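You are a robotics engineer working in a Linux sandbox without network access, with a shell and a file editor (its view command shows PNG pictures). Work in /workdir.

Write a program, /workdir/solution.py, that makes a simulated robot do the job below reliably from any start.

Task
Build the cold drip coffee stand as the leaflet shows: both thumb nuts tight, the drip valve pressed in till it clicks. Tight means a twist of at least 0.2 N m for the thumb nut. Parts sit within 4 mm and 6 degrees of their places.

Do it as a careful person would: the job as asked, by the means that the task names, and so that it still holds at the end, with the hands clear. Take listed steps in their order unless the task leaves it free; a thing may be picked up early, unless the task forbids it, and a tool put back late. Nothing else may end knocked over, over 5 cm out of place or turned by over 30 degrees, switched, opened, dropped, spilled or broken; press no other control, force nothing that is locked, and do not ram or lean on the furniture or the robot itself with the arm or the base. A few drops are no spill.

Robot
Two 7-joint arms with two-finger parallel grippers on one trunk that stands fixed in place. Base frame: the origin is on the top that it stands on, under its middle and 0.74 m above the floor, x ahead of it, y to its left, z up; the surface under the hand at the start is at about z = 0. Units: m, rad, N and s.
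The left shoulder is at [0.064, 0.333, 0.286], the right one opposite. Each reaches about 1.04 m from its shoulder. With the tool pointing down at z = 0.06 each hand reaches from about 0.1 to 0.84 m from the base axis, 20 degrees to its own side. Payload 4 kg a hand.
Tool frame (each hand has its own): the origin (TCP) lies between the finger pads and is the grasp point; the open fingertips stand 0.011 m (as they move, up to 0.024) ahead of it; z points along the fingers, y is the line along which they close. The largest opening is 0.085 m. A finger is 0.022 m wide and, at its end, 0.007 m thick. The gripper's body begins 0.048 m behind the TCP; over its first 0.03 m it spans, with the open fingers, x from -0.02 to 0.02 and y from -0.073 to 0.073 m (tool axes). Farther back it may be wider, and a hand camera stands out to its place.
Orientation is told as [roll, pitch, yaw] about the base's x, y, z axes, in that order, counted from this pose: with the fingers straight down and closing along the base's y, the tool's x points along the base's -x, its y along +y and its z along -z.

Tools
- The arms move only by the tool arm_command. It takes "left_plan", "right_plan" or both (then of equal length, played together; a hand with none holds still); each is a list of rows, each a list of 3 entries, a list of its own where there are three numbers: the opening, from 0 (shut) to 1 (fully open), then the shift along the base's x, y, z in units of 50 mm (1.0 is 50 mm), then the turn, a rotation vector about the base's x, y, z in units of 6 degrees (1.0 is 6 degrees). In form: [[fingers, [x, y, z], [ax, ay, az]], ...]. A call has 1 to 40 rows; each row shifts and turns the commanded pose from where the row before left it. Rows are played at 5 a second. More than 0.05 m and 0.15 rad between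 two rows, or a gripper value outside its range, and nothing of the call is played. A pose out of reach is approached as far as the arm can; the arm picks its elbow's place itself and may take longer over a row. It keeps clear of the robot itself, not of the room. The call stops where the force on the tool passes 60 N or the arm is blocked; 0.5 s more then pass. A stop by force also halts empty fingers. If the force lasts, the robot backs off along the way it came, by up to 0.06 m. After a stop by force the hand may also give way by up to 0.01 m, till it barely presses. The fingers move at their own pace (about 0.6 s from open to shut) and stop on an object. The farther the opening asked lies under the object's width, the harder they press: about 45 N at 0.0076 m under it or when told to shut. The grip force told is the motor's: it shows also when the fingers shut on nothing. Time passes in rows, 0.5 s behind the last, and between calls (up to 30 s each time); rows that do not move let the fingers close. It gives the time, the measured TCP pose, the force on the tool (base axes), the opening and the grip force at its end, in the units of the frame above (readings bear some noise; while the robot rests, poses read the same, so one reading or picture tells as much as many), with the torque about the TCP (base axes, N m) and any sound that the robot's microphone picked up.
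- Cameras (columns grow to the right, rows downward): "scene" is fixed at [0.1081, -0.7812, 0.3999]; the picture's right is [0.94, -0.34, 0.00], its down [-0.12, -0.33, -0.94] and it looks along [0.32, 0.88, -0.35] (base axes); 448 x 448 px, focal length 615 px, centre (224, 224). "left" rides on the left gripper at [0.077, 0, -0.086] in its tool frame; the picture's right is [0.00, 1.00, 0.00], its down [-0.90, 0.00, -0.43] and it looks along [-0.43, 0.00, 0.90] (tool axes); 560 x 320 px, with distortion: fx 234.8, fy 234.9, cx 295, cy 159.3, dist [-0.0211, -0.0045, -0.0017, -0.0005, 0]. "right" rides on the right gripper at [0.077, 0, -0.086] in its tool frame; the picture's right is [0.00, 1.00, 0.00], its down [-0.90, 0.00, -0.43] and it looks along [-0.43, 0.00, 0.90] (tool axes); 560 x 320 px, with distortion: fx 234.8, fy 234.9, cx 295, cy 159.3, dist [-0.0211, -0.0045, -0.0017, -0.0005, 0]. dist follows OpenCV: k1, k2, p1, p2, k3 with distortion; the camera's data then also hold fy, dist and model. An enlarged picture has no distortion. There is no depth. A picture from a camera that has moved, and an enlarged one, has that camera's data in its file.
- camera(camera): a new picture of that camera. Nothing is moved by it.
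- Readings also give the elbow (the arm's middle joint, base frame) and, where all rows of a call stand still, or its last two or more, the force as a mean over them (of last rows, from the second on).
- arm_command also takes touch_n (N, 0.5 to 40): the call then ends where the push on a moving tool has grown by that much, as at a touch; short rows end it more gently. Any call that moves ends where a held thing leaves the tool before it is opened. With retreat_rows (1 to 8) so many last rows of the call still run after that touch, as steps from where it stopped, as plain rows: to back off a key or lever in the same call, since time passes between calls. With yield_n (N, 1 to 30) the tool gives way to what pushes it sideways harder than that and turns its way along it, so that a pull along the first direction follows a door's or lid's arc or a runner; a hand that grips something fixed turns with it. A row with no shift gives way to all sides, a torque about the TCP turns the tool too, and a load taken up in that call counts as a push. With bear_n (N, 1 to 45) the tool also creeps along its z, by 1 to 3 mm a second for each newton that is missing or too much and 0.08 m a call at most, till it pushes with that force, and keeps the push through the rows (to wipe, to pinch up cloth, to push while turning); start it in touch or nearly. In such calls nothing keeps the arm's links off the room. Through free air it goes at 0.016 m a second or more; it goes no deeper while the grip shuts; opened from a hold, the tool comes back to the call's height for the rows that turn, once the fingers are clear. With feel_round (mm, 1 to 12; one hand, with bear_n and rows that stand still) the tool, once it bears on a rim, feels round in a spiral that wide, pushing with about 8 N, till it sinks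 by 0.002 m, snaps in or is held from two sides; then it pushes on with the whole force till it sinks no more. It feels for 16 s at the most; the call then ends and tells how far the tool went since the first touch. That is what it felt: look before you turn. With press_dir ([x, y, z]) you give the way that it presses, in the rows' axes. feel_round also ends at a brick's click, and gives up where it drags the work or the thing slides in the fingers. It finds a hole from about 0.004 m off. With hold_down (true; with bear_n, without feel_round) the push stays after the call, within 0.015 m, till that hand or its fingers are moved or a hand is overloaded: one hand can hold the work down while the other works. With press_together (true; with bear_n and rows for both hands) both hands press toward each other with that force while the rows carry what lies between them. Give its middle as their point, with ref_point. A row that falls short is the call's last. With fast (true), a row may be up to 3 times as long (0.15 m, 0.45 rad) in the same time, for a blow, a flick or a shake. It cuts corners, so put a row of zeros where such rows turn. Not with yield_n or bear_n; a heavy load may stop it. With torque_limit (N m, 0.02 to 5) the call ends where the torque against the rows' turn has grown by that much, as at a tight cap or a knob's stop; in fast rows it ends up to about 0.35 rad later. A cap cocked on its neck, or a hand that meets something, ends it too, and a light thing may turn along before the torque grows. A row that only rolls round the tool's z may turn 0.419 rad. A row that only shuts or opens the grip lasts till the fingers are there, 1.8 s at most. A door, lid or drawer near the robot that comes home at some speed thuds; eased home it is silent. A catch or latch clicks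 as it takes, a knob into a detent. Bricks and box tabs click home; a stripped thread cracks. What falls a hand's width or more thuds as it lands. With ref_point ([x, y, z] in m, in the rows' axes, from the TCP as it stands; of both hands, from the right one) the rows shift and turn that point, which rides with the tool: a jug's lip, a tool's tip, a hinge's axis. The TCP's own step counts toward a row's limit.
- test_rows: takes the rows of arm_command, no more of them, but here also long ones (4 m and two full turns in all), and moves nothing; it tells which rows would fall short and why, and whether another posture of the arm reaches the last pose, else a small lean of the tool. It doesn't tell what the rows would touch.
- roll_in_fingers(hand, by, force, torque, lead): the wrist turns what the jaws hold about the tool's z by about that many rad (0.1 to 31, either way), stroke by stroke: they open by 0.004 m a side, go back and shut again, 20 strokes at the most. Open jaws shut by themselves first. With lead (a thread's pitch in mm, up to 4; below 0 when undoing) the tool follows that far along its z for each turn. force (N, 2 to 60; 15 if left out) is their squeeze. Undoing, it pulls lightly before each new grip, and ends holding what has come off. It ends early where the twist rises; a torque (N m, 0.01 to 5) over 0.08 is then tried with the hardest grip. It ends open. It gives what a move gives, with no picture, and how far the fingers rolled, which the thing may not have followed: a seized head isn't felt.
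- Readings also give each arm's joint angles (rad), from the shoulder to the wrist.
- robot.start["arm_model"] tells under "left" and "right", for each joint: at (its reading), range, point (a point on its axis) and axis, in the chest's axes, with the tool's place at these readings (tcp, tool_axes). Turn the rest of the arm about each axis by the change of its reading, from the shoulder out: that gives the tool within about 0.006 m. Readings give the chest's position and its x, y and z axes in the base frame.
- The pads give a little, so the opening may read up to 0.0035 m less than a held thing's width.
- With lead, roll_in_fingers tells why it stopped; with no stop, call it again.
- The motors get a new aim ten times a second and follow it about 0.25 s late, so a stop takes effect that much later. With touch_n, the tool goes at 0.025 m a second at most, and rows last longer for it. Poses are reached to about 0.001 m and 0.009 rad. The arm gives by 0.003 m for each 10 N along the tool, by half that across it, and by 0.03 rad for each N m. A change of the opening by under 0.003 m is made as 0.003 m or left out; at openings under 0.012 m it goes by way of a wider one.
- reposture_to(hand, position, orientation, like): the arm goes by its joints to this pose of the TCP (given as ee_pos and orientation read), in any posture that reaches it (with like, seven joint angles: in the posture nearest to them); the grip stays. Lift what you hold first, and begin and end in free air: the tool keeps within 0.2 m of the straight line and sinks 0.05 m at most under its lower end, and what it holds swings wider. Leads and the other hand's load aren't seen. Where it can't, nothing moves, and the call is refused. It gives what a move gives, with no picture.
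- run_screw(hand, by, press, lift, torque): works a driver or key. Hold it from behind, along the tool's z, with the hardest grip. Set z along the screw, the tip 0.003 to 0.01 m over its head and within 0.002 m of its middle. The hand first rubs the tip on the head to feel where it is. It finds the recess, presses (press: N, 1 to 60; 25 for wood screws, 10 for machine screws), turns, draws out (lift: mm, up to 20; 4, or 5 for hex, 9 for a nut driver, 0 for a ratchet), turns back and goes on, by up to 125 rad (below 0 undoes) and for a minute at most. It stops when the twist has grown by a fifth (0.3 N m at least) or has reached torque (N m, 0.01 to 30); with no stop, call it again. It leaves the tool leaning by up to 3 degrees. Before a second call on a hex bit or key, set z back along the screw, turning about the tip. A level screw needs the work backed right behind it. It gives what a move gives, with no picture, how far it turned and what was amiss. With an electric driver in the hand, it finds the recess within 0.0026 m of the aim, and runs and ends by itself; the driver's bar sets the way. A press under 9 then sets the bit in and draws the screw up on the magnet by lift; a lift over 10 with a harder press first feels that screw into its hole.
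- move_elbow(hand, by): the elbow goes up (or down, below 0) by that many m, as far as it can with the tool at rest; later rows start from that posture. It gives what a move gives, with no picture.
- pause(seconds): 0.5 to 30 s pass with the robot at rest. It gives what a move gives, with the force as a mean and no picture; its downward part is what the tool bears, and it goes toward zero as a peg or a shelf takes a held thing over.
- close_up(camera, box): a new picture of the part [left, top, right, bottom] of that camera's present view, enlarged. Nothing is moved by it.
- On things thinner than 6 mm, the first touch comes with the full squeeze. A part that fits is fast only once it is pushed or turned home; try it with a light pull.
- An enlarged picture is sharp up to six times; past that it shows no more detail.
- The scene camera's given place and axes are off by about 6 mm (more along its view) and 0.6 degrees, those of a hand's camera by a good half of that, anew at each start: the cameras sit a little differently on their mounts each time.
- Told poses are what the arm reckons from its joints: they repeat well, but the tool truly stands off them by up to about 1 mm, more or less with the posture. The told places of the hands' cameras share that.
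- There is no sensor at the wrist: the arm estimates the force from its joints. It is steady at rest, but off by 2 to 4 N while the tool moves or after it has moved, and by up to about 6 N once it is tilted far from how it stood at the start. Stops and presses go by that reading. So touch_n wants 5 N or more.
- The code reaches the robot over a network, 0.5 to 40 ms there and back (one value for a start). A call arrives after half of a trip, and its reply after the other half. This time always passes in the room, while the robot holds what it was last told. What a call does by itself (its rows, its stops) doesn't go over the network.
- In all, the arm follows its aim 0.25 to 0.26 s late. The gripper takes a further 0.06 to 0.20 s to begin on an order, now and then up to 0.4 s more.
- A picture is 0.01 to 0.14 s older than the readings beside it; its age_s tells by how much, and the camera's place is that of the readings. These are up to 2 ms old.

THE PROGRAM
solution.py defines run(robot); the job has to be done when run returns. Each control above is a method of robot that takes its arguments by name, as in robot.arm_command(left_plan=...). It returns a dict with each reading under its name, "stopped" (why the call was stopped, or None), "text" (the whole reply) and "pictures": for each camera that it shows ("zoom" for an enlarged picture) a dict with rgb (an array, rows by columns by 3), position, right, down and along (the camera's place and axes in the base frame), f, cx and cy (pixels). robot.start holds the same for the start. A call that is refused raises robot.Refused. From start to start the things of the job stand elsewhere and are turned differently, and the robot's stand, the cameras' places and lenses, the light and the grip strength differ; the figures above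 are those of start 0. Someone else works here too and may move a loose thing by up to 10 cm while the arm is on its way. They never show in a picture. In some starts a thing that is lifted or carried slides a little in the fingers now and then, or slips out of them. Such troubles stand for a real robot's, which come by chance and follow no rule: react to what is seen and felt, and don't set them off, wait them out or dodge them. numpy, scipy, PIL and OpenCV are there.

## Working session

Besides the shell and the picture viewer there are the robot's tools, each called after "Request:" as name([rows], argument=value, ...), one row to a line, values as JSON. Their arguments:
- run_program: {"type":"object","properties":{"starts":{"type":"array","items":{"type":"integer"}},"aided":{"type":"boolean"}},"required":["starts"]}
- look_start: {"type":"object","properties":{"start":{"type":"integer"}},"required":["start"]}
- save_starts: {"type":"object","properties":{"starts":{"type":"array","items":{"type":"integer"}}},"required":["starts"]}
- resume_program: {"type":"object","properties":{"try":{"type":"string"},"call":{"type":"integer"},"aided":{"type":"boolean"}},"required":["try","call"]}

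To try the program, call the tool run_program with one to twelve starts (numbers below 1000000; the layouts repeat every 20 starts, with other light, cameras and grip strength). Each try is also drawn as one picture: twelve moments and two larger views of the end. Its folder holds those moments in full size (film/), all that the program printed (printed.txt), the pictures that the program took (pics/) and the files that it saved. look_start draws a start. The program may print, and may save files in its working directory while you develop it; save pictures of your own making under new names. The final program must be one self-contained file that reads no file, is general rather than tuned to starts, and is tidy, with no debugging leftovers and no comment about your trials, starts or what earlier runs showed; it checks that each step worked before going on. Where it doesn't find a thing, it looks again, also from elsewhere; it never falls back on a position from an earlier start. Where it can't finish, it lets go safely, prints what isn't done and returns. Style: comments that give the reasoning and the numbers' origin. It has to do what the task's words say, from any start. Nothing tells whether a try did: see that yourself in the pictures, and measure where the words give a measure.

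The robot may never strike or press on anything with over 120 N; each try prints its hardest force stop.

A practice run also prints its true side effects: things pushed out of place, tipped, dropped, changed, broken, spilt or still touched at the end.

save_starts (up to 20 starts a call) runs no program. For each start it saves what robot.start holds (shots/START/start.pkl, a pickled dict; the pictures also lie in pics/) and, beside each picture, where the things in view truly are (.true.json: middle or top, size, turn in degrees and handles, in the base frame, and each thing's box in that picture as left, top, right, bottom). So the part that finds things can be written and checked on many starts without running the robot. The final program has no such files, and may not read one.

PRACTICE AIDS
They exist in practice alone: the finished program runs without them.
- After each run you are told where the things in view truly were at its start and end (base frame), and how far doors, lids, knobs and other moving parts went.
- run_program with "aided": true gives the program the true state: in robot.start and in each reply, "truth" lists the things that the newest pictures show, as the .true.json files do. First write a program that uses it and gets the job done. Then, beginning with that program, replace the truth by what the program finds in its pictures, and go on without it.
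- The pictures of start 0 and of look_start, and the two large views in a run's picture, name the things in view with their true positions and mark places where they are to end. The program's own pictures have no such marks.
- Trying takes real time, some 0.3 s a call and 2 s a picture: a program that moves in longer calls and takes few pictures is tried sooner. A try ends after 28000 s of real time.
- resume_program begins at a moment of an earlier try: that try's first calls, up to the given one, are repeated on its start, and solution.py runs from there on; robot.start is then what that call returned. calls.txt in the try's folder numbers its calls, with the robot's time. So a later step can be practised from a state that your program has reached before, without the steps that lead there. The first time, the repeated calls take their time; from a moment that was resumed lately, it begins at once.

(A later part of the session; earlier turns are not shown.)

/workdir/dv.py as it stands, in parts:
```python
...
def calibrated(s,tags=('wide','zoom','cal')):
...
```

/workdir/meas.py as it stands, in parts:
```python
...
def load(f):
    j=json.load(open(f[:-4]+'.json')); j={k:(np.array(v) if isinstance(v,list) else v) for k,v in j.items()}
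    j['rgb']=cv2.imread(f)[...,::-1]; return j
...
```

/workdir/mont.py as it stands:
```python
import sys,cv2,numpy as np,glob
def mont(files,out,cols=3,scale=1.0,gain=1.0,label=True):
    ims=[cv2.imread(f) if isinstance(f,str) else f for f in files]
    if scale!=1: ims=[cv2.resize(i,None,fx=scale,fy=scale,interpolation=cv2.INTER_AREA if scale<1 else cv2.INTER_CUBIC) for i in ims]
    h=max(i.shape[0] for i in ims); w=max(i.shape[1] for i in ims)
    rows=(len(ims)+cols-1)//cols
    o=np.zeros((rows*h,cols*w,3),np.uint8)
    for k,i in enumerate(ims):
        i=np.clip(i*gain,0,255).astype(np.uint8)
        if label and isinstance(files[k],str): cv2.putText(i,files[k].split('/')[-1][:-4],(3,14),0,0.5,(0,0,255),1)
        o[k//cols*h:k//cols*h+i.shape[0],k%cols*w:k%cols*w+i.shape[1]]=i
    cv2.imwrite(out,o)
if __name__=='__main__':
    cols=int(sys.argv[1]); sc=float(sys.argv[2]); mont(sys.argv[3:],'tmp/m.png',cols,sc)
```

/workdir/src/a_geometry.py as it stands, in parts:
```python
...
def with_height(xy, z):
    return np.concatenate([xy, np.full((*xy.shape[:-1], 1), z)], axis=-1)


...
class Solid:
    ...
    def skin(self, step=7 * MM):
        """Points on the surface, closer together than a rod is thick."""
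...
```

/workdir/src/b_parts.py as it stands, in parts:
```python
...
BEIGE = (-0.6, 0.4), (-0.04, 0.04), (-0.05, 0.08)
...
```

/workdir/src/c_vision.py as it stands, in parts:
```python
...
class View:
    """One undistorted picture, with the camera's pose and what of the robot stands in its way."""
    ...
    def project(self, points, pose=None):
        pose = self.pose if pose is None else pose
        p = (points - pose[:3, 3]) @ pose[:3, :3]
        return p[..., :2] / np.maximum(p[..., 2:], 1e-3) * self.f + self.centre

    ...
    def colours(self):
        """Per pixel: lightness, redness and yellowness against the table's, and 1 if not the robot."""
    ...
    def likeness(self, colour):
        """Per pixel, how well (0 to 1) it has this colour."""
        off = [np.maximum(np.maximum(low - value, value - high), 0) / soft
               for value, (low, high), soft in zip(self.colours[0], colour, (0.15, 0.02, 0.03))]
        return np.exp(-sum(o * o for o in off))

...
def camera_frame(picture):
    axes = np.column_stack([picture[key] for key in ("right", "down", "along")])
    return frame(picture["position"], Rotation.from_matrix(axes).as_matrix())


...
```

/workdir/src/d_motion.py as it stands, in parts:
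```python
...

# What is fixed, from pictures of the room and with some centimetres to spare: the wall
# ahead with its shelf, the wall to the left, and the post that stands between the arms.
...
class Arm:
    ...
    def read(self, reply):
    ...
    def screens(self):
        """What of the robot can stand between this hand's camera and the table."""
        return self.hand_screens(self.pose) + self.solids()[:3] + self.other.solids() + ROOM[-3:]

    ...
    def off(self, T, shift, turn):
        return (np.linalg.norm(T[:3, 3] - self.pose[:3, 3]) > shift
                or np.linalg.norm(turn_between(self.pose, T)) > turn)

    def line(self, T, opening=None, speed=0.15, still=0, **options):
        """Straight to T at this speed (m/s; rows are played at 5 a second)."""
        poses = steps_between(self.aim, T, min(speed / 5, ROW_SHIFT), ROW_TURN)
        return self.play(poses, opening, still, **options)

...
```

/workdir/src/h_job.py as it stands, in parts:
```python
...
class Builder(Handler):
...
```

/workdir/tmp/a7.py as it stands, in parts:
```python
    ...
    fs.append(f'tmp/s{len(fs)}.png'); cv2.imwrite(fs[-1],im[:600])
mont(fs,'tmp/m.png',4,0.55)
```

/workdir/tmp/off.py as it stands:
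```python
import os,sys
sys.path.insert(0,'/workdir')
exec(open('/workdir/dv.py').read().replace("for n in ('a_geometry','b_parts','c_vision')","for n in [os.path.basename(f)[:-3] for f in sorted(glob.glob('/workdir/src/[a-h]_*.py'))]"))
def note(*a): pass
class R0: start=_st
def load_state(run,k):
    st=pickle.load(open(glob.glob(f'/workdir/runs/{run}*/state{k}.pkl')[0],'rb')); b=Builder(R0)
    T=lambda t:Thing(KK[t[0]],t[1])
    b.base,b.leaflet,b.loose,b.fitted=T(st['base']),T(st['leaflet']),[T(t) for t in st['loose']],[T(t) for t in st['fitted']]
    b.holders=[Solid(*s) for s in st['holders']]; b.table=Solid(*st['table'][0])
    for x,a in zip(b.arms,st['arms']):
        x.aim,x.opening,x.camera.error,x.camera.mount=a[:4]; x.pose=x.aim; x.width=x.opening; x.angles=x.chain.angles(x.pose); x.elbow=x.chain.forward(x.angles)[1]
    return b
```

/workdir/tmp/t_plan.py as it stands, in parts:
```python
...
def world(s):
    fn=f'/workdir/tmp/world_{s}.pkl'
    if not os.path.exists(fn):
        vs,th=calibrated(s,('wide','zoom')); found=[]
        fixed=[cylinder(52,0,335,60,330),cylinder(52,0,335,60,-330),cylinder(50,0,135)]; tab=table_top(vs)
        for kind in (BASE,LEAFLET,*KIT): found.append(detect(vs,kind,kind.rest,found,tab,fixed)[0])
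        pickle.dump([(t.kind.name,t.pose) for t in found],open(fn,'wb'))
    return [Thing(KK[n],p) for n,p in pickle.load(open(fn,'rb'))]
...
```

```bash
cd /workdir; sed -n 60,140p dv.py; ls tmp/*.py | tr '\n' ' '; cat tmp/t_plan.py
```

```text
    return p,err,ms,res(p)
def calibrated(s,tags=('wide','zoom','cal')):
    import os
    d=load_run(s); th=truth_things(d['truth']); out=[]
    fn=f'/workdir/tmp/cal_{s}.pkl'; E=pickle.load(open(fn,'rb')) if os.path.exists(fn) else {}
    for hand in HANDS:
        if hand not in E: E[hand]=motion(calibrate(views_of(d,hand,('cal',))[0],th[0],solids_of(th[1:]))[0][:6],np.zeros(3))
        vs=views_of(d,hand,tags)[0]
        for v in vs: v.pose=v.pose@E[hand]
        out+=vs
    pickle.dump(E,open(fn,'wb'))
    return out,th

KK={k.name:k for k in list(KN.values())+[LEAFLET]}
def load_log(run): return {l['n']:l for l in pickle.load(open(glob.glob(f'/workdir/runs/{run}*/log.pkl')[0],'rb'))}
def logview(l):
    v=l['view']; return View(v,v['pose'],[Solid(*s) for s in v['robot']])
def logthings(l,moved=False): return [Thing(KK[n],(l['moved'] if moved else np.eye(4))@p) for n,p in l['things']]
def over(view,edges,pose,k=4,centre=None,half=(70,60),gain=1.0,col=(0,0,255)):
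    """edges: list of edge arrays in the frame pose"""
    P=apply(pose,np.vstack(edges)[:,:3]); uv=view.project(P)
    c=uv.mean(0) if centre is None else view.project(np.array(centre)[None])[0]
    M=np.array([[k,0,k*(half[0]-c[0])],[0,k,k*(half[1]-c[1])]],float)
    im=cv2.warpAffine(np.clip(view.rgb[...,::-1]*gain,0,255).astype(np.uint8),M,(2*half[0]*k,2*half[1]*k),flags=cv2.INTER_CUBIC)
    for p in uv@M[:,:2].T+M[:,2]: cv2.circle(im,tuple(np.round(p*16).astype(int)),22,col,-1,cv2.LINE_AA,4)
    return im

def measure(make,q0,prior,obs,pose_sd=(0.4,0.4,0.4),rounds=3,within=1.0,solids=None):
    """make(q)->(edges,walls); obs: list of (view,pose,screens)"""
    q=np.array(q0,float); n=len(q); poses=[o[1] for o in obs]
    def K(q):
        k=Kind.__new__(Kind); k.edges,k.walls=make(q); k.solids=solids or []; k.see_through=not solids; return k
    def pts(q,v,P):
        rows=K(q).contour(apply(inverse(P),v.pose[:3,3])); return rows
    off=np.zeros((len(obs),3))
    for it in range(rounds):
        A=[];b=[];sup=[]
        for i,(v,P0,scr) in enumerate(obs):
            P=shifted(P0,off[i]*MM); rows=pts(q,v,P); eid=np.concatenate([[k]*len(r) for k,r in enumerate(rows)]); R=np.vstack(rows)
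            X=apply(P,R[:,:3]); T=R[:,3:]@P[:3,:3].T
            al=(v.project(X+1e-4*T)-v.project(X))/1e-4
            ok=v.shows(X,scr,[s.moved(P) for s in solids or []])&(np.linalg.norm(al,axis=1)>0.15*v.scale(X))
            nr=unit(al)[:,::-1]*[1,-1]
            if ok.sum()<5: continue
            f,c=v.edges_near(X[ok],nr[ok],within*MM*(1 if it<rounds-1 else 0.6)); uv=v.project(X[ok])
            r=((uv-f)*nr[ok]).sum(1); J=np.zeros((ok.sum(),n+3*len(obs)))
            for k in range(n):
                d=np.zeros(n); d[k]=1e-4; R2=np.vstack(pts(q+d,v,P))
                if len(R2)==len(R): J[:,k]=((v.project(apply(P,R2[ok,:3]))-uv)*nr[ok]).sum(1)/1e-4
            for k in range(3): J[:,n+3*i+k]=((v.project(X[ok]+np.eye(3)[k]*1e-6)-uv)*nr[ok]).sum(1)/1e-3
            w=c/np.hypot(0.4,0.2*MM*v.scale(X[ok])); w=w*np.sqrt(np.minimum(1,6/np.bincount(eid[ok])[eid[ok]])/(1+(w*r/1.5)**2))
            A.append(J*w[:,None]); b.append(r*w); sup.append(np.c_[eid[ok],c])
        A=np.vstack(A); b=np.concatenate(b); sd=np.r_[prior,np.tile(pose_sd,len(obs))]; x0=np.r_[q-q0,off.ravel()]
        C=np.linalg.inv(A.T@A+np.diag(1/sd**2)); dx=-C@(A.T@b+x0/sd**2); q=q+dx[:n]; off+=dx[n:].reshape(-1,3)
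    s=np.vstack(sup)
    print('q',q,'\nerr',np.sqrt(np.diag(C))[:n],'\nclear per edge',np.array([s[s[:,0]==k,1].mean() if (s[:,0]==k).any() else 0 for k in range(int(s[:,0].max())+1)]),'\noff mean',off.mean(0),'sd',off.std(0))
    return q,[shifted(o[1],d*MM) for o,d in zip(obs,off)]
def prof(pts): return [(a[0],a[1],b[0],b[1],0) for a,b in zip(pts,pts[1:])]
TN={v.name:k for k,v in KN.items()}
def true_obs(run,name,tags=('locate','in_hand'),maxtilt=0):
    out=[]
    for fn in sorted(glob.glob(f'/workdir/runs/{run}*/log.pkl')):
      for l in pickle.load(open(fn,'rb')):
        if l['tag'] in tags and l['things'][0][0]==name:
            P=l['things'][0][1]; t=[x for x in l['truth']['last'] or [] if x['name']==TN[name]]
            if not t: continue
            t=min(t,key=lambda x:np.linalg.norm(np.array(x['centre'])-P[:3,3]))
            if t['tilt']>maxtilt: continue
            Q=standing(*t['centre'][:2],t['foot_top_z'][0],yaw_of(l['moved']@P))
            out.append((logview(l),Q,[Solid(*s) for s in l['screens']])); out[-1][0].n=(fn.split('/')[-2],l['n'])
    return out
tmp/a1.py tmp/a2.py tmp/a3.py tmp/a4.py tmp/a5.py tmp/a6.py tmp/a7.py tmp/a8.py tmp/a9.py tmp/ev_hand.py tmp/evh2.py tmp/fk.py tmp/m_cup.py tmp/m_filter.py tmp/m_nut.py tmp/mount.py tmp/off.py tmp/probe.py tmp/show.py tmp/t1.py tmp/t2.py tmp/t_cal.py tmp/t_cal2.py tmp/t_cal3.py tmp/t_chain.py tmp/t_col.py tmp/t_det.py tmp/t_leaf.py tmp/t_plan.py tmp/tab.py tmp/tr.py tmp/tri.py exec(open('/workdir/tmp/off.py').read())
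def world(s):
    fn=f'/workdir/tmp/world_{s}.pkl'
    if not os.path.exists(fn):
        vs,th=calibrated(s,('wide','zoom')); found=[]
        fixed=[cylinder(52,0,335,60,330),cylinder(52,0,335,60,-330),cylinder(50,0,135)]; tab=table_top(vs)
        for kind in (BASE,LEAFLET,*KIT): found.append(detect(vs,kind,kind.rest,found,tab,fixed)[0])
        pickle.dump([(t.kind.name,t.pose) for t in found],open(fn,'wb'))
    return [Thing(KK[n],p) for n,p in pickle.load(open(fn,'rb'))]
def jump(arm,T):
    if arm.load: arm.load.pose=T@inverse(arm.pose)@arm.load.pose
    arm.pose=arm.aim=T; arm.angles=arm.chain.angles(T); arm.elbow=arm.chain.forward(arm.angles)[1]
def follow(arm,legs,opening=None):
    jump(arm,legs[-1][-1])
    if opening is not None: arm.width=opening
    return dict(stopped=None)
Arm.grip=lambda a,o:setattr(a,'width',o); Arm.follow=follow; Arm.straighten=lambda a:None
def bench(s):
    th=world(s); b=Builder(R0); b.base,b.leaflet,*b.loose=th
    b.holders=[x.moved(t.pose) for t in b.loose for x in HOLDERS.get(t.kind,[])]
    for a in b.arms: jump(a,a.home)
    b.deck=DECK
    return b
def simulate(b,tag):
    txt=''; t0=time.time()
    for step in STEPS:
        final=False
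        for _ in range(8):
            t1=time.time()
            try:
                m=b.next_move(step); final=m.final
                txt+=f' {m.part.kind.name[:5]}{"" if final else "~"}:{m.arm.name[0]}{np.arcsin(m.hold.grip[0,2])/DEG:.0f}'+('' if m.merit>=0.6 else f'({m.pick.merit:.2f},{m.put.merit:.2f})')+(f'[{time.time()-t1:.0f}s]' if time.time()-t1>8 else '')
                a=m.arm; b.park(a.other); b.travel(a,m.pick.above,m.hold.opening); jump(a,m.pick.pose); a.load=m.part; a.hold=m.hold; a.width=m.hold.width; jump(a,m.pick.above)
                b.travel(a,m.put.above); jump(a,m.put.pose); a.load=None; a.width=m.hold.release; jump(a,m.put.above)
                m.part.pose=m.goal
            except Trouble as e:
                txt+=f' !!{step.kind.name}: {e}'; final=True
                for a in b.arms: a.load=None; jump(a,a.home)
                part=[t for t in b.loose if t.kind is step.kind][0]; part.pose=b.goal(step); b.loose.remove(part); b.fitted.append(part); break
            if final:
                b.loose.remove(m.part); b.fitted.append(m.part); break
    try: [b.park(a) for a in b.arms]
    except Trouble as e: txt+=f' !!park {e}'
    print(tag,round(time.time()-t0),txt,flush=True)
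def random_bench(seed):
    rng=np.random.default_rng(seed); W=[world(s) for s in range(20,40)]; b=bench(20)
    groups=[(BASE,),(LEAFLET,),(SHELF,),(LONG,SHORT),(VALVE,),(TANK,),(CUP,),(NUT,),(NUT,),(CUP_LID,),(TANK_LID,),(FILTER,),(JUG,)]
    while True:
        th=[]; sol=[a.foot() for a in b.arms]+ROOM[-3:-1]; hol=[]
        for g in groups:
            for _ in range(60):
                ts=[t for t in W[rng.integers(20)] if t.kind in g]
                if g==(NUT,): ts=[ts[rng.integers(2)]]
                M=motion(np.r_[rng.normal(0,0.012 if g==(LEAFLET,) else 0.025,2),0,0,0,rng.uniform(-3,3) if g==(BASE,) else rng.normal(0,0.02 if g==(LEAFLET,) else 0.15)],ts[0].pose[:3,3])
                ts=[Thing(t.kind,M@t.pose) for t in ts]; hs=[x.moved(t.pose) for t in ts for x in HOLDERS.get(t.kind,[])]
                pts=np.vstack([t.skin() for t in ts]+[h.skin() for h in hs])
                if gap_between(pts,[s.filled() for s in sol])>0.02 and (g==(LEAFLET,) or pts[:,0].min()>0.02): break
            else: break
            th+=ts; hol+=hs; sol+=solids_of(ts)+hs
        else: break
    b.base,b.leaflet,*b.loose=th; b.holders=hol
    return b
if __name__=='__main__':
    for s in map(int,sys.argv[1:]): simulate(bench(s) if s<100 else random_bench(s),s)
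```

```bash
cd /workdir; cat > tmp/edge.py <<'E'
exec(open('/workdir/tmp/t_plan.py').read().split('def jump')[0])
G=np.mgrid[0.5:0.9:0.0025,-0.8:0.85:0.0025].transpose(1,2,0)
ims=[]
for s in map(int,sys.argv[1:]):
    vs,th=calibrated(s,('zoom',))
    acc=np.zeros((*G.shape[:2],3)); w=np.zeros(G.shape[:2]); like=np.zeros(G.shape[:2])
    for v in vs:
        uv=v.project(with_height(G,0.0)).astype(np.float32)
        f=cv2.remap(v.colours[1],uv,None,cv2.INTER_LINEAR); acc+=cv2.remap(v.rgb,uv,None,cv2.INTER_LINEAR)*f[...,None]; w+=f
        like+=cv2.remap(v.likeness(BEIGE).astype(np.float32),uv,None,cv2.INTER_LINEAR)*f
    im=(acc/np.maximum(w,1e-3)[...,None])[::-1,::-1,::-1].astype(np.uint8).copy()
    lk=(like/np.maximum(w,1e-3))
    for x in (0.705,0.755,0.805): cv2.line(im,(0,int((0.9-x)/0.0025)),(20,int((0.9-x)/0.0025)),(0,0,255))
    W=world(s); lf=W[1].skin()
    print(s,len(vs),'leaflet maxx %.3f'%lf[:,0].max(),'y %.2f'%W[1].pose[1,3],'things maxx %.3f'%max(t.skin()[:,0].max() for t in W if t is not W[1]), 'base',W[0].pose[:2,3])
    cv2.putText(im,str(s),(30,20),0,0.6,(0,0,255),2)
    ims.append(np.hstack([im,cv2.cvtColor((lk[::-1,::-1]*255).astype(np.uint8),cv2.COLOR_GRAY2BGR)]))
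cv2.imwrite('tmp/m.png',np.vstack(ims))
E
python3 tmp/edge.py 20 21 22 23 24 25 26
```

```text
20 5 leaflet maxx 0.883 y 0.03 things maxx 0.595 base [0.175 0.12 ]
21 5 leaflet maxx 0.785 y -0.05 things maxx 0.636 base [0.29 0.04]
22 5 leaflet maxx 0.721 y -0.07 things maxx 0.577 base [ 0.321 -0.059]
23 5 leaflet maxx 0.835 y 0.14 things maxx 0.609 base [ 0.198 -0.013]
24 4 leaflet maxx 0.786 y -0.04 things maxx 0.634 base [0.302 0.05 ]
25 4 leaflet maxx 0.675 y -0.03 things maxx 0.539 base [0.316 0.017]
26 4 leaflet maxx 0.738 y 0.03 things maxx 0.526 base [0.189 0.083]
```

View /workdir/tmp/m.png

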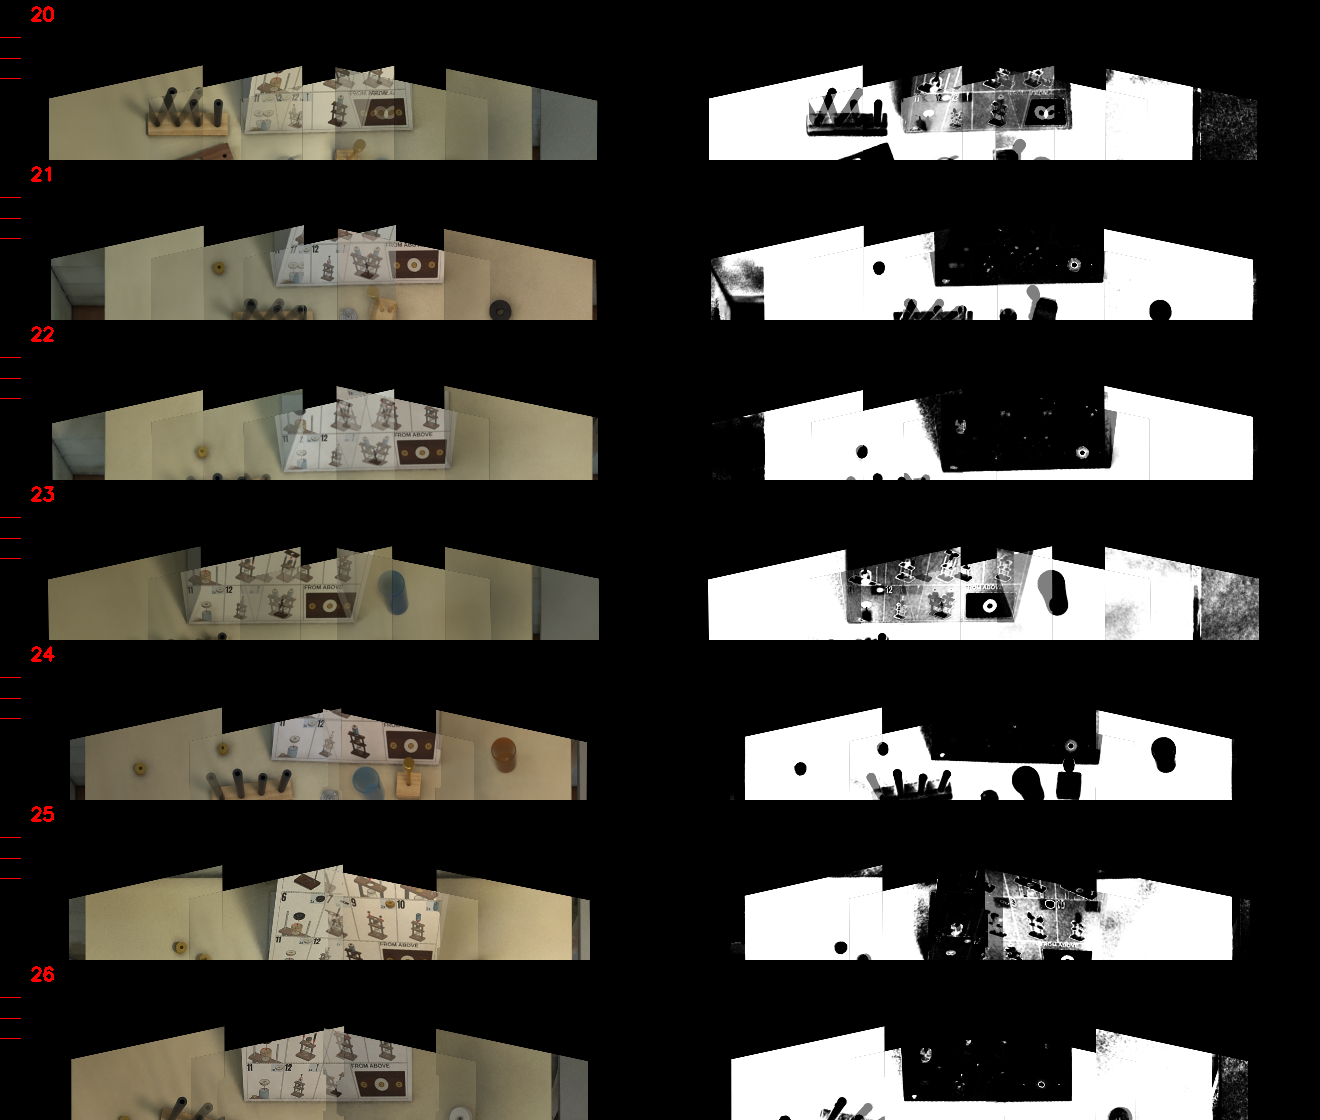

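```bash
cd /workdir; ls shots | tr '\n' ' '; cat > tmp/edge2.py <<'E'
exec(open('/workdir/tmp/off.py').read())
G=np.mgrid[0.55:0.95:0.005,-0.8:0.85:0.005].transpose(1,2,0)
def start_views(s):
    st=pickle.load(open(f'/workdir/shots/{s}/start.pkl','rb'))
    class R: start=st
    b=Builder(R); vs=[]
    for a in b.arms:
        pic=dict(st['pictures'][a.name]); K=np.array([[pic['f'],0,pic['cx']],[0,pic['f'],pic['cy']],[0,0,1]])
        pic['rgb']=cv2.undistort(pic['rgb'],K,np.array(pic['dist']))[:226]
        vs.append(View(pic,camera_frame(pic),a.screens()))
    return vs,b
if __name__=='__main__':
  ims=[]
  for s in map(int,sys.argv[1:]):
    vs,b=start_views(s)
    acc=np.zeros((*G.shape[:2],3)); w=np.zeros(G.shape[:2]); like=np.zeros(G.shape[:2])
    for v in vs:
        uv=v.project(with_height(G,0.0)).astype(np.float32)
        f=cv2.remap(v.colours[1],uv,None,cv2.INTER_LINEAR); acc+=cv2.remap(v.rgb,uv,None,cv2.INTER_LINEAR)*f[...,None]; w+=f
        like+=cv2.remap(v.likeness(BEIGE).astype(np.float32),uv,None,cv2.INTER_LINEAR)*f
    im=(acc/np.maximum(w,1e-3)[...,None])[::-1,::-1,::-1].astype(np.uint8).copy()
    lk=(like/np.maximum(w,1e-3))
    for x in (0.705,0.755,0.805): cv2.line(im,(0,int((0.95-x)/0.005)),(20,int((0.95-x)/0.005)),(0,0,255))
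    print(s,[a.pose[:3,3].round(2).tolist() for a in b.arms])
    cv2.putText(im,str(s),(30,20),0,0.6,(0,0,255),2)
    ims.append(np.hstack([im,cv2.cvtColor((lk[::-1,::-1]*255).astype(np.uint8),cv2.COLOR_GRAY2BGR)]))
  n=len(ims)//2
  cv2.imwrite('tmp/m.png',np.hstack([np.vstack(ims[:n]),np.vstack(ims[n:])]))
E
python3 tmp/edge2.py $(seq 0 19)
```

```text
0 1 10 11 12 13 14 15 16 17 18 19 2 3 4 5 6 7 8 9 0 [[0.43, 0.33, 0.25], [0.46, -0.06, 0.28]]
1 [[0.44, 0.15, 0.35], [0.43, -0.16, 0.31]]
2 [[0.46, 0.01, 0.36], [0.46, -0.46, 0.32]]
3 [[0.4, 0.23, 0.31], [0.37, -0.09, 0.34]]
4 [[0.41, 0.22, 0.32], [0.43, -0.15, 0.32]]
5 [[0.42, 0.19, 0.33], [0.49, -0.24, 0.26]]
6 [[0.42, 0.19, 0.3], [0.44, -0.14, 0.32]]
7 [[0.52, 0.46, 0.32], [0.38, -0.03, 0.34]]
8 [[0.43, 0.16, 0.27], [0.47, -0.28, 0.3]]
9 [[0.42, 0.18, 0.33], [0.44, -0.13, 0.28]]
10 [[0.45, 0.3, 0.33], [0.46, -0.05, 0.25]]
11 [[0.41, 0.43, 0.31], [0.38, -0.02, 0.32]]
12 [[0.45, 0.43, 0.35], [0.38, 0.01, 0.28]]
13 [[0.55, 0.38, 0.29], [0.37, -0.07, 0.35]]
14 [[0.44, 0.14, 0.36], [0.48, -0.25, 0.27]]
15 [[0.36, 0.1, 0.36], [0.46, -0.29, 0.33]]
16 [[0.44, 0.12, 0.25], [0.37, -0.28, 0.36]]
17 [[0.51, 0.2, 0.27], [0.42, -0.19, 0.36]]
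18 [[0.45, 0.3, 0.32], [0.43, -0.16, 0.28]]
19 [[0.47, 0.35, 0.32], [0.37, -0.06, 0.32]]
```

View /workdir/tmp/m.png

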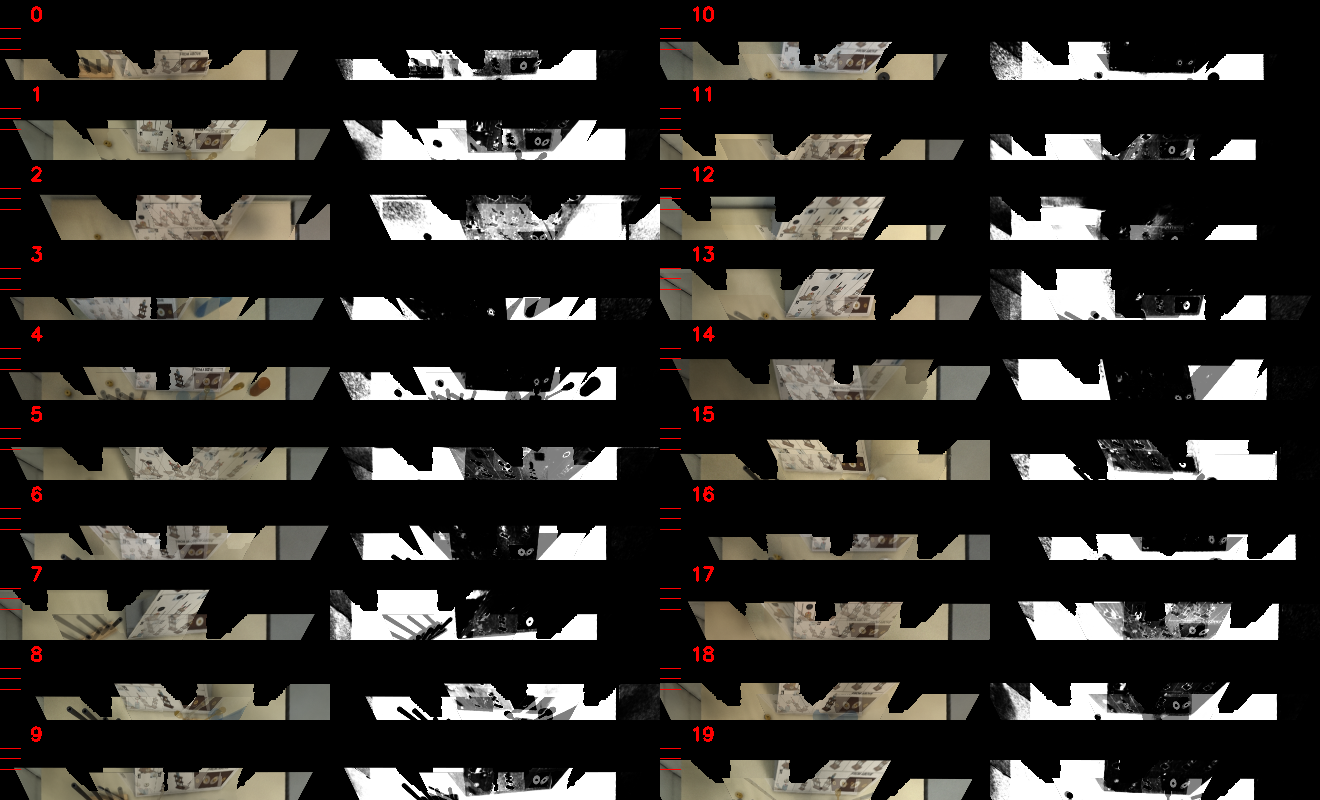

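```bash
cd /workdir; sed -i 's/\[:226\]//' tmp/edge2.py; python3 tmp/edge2.py $(seq 0 19) >/dev/null
```

```text
(no output)
```

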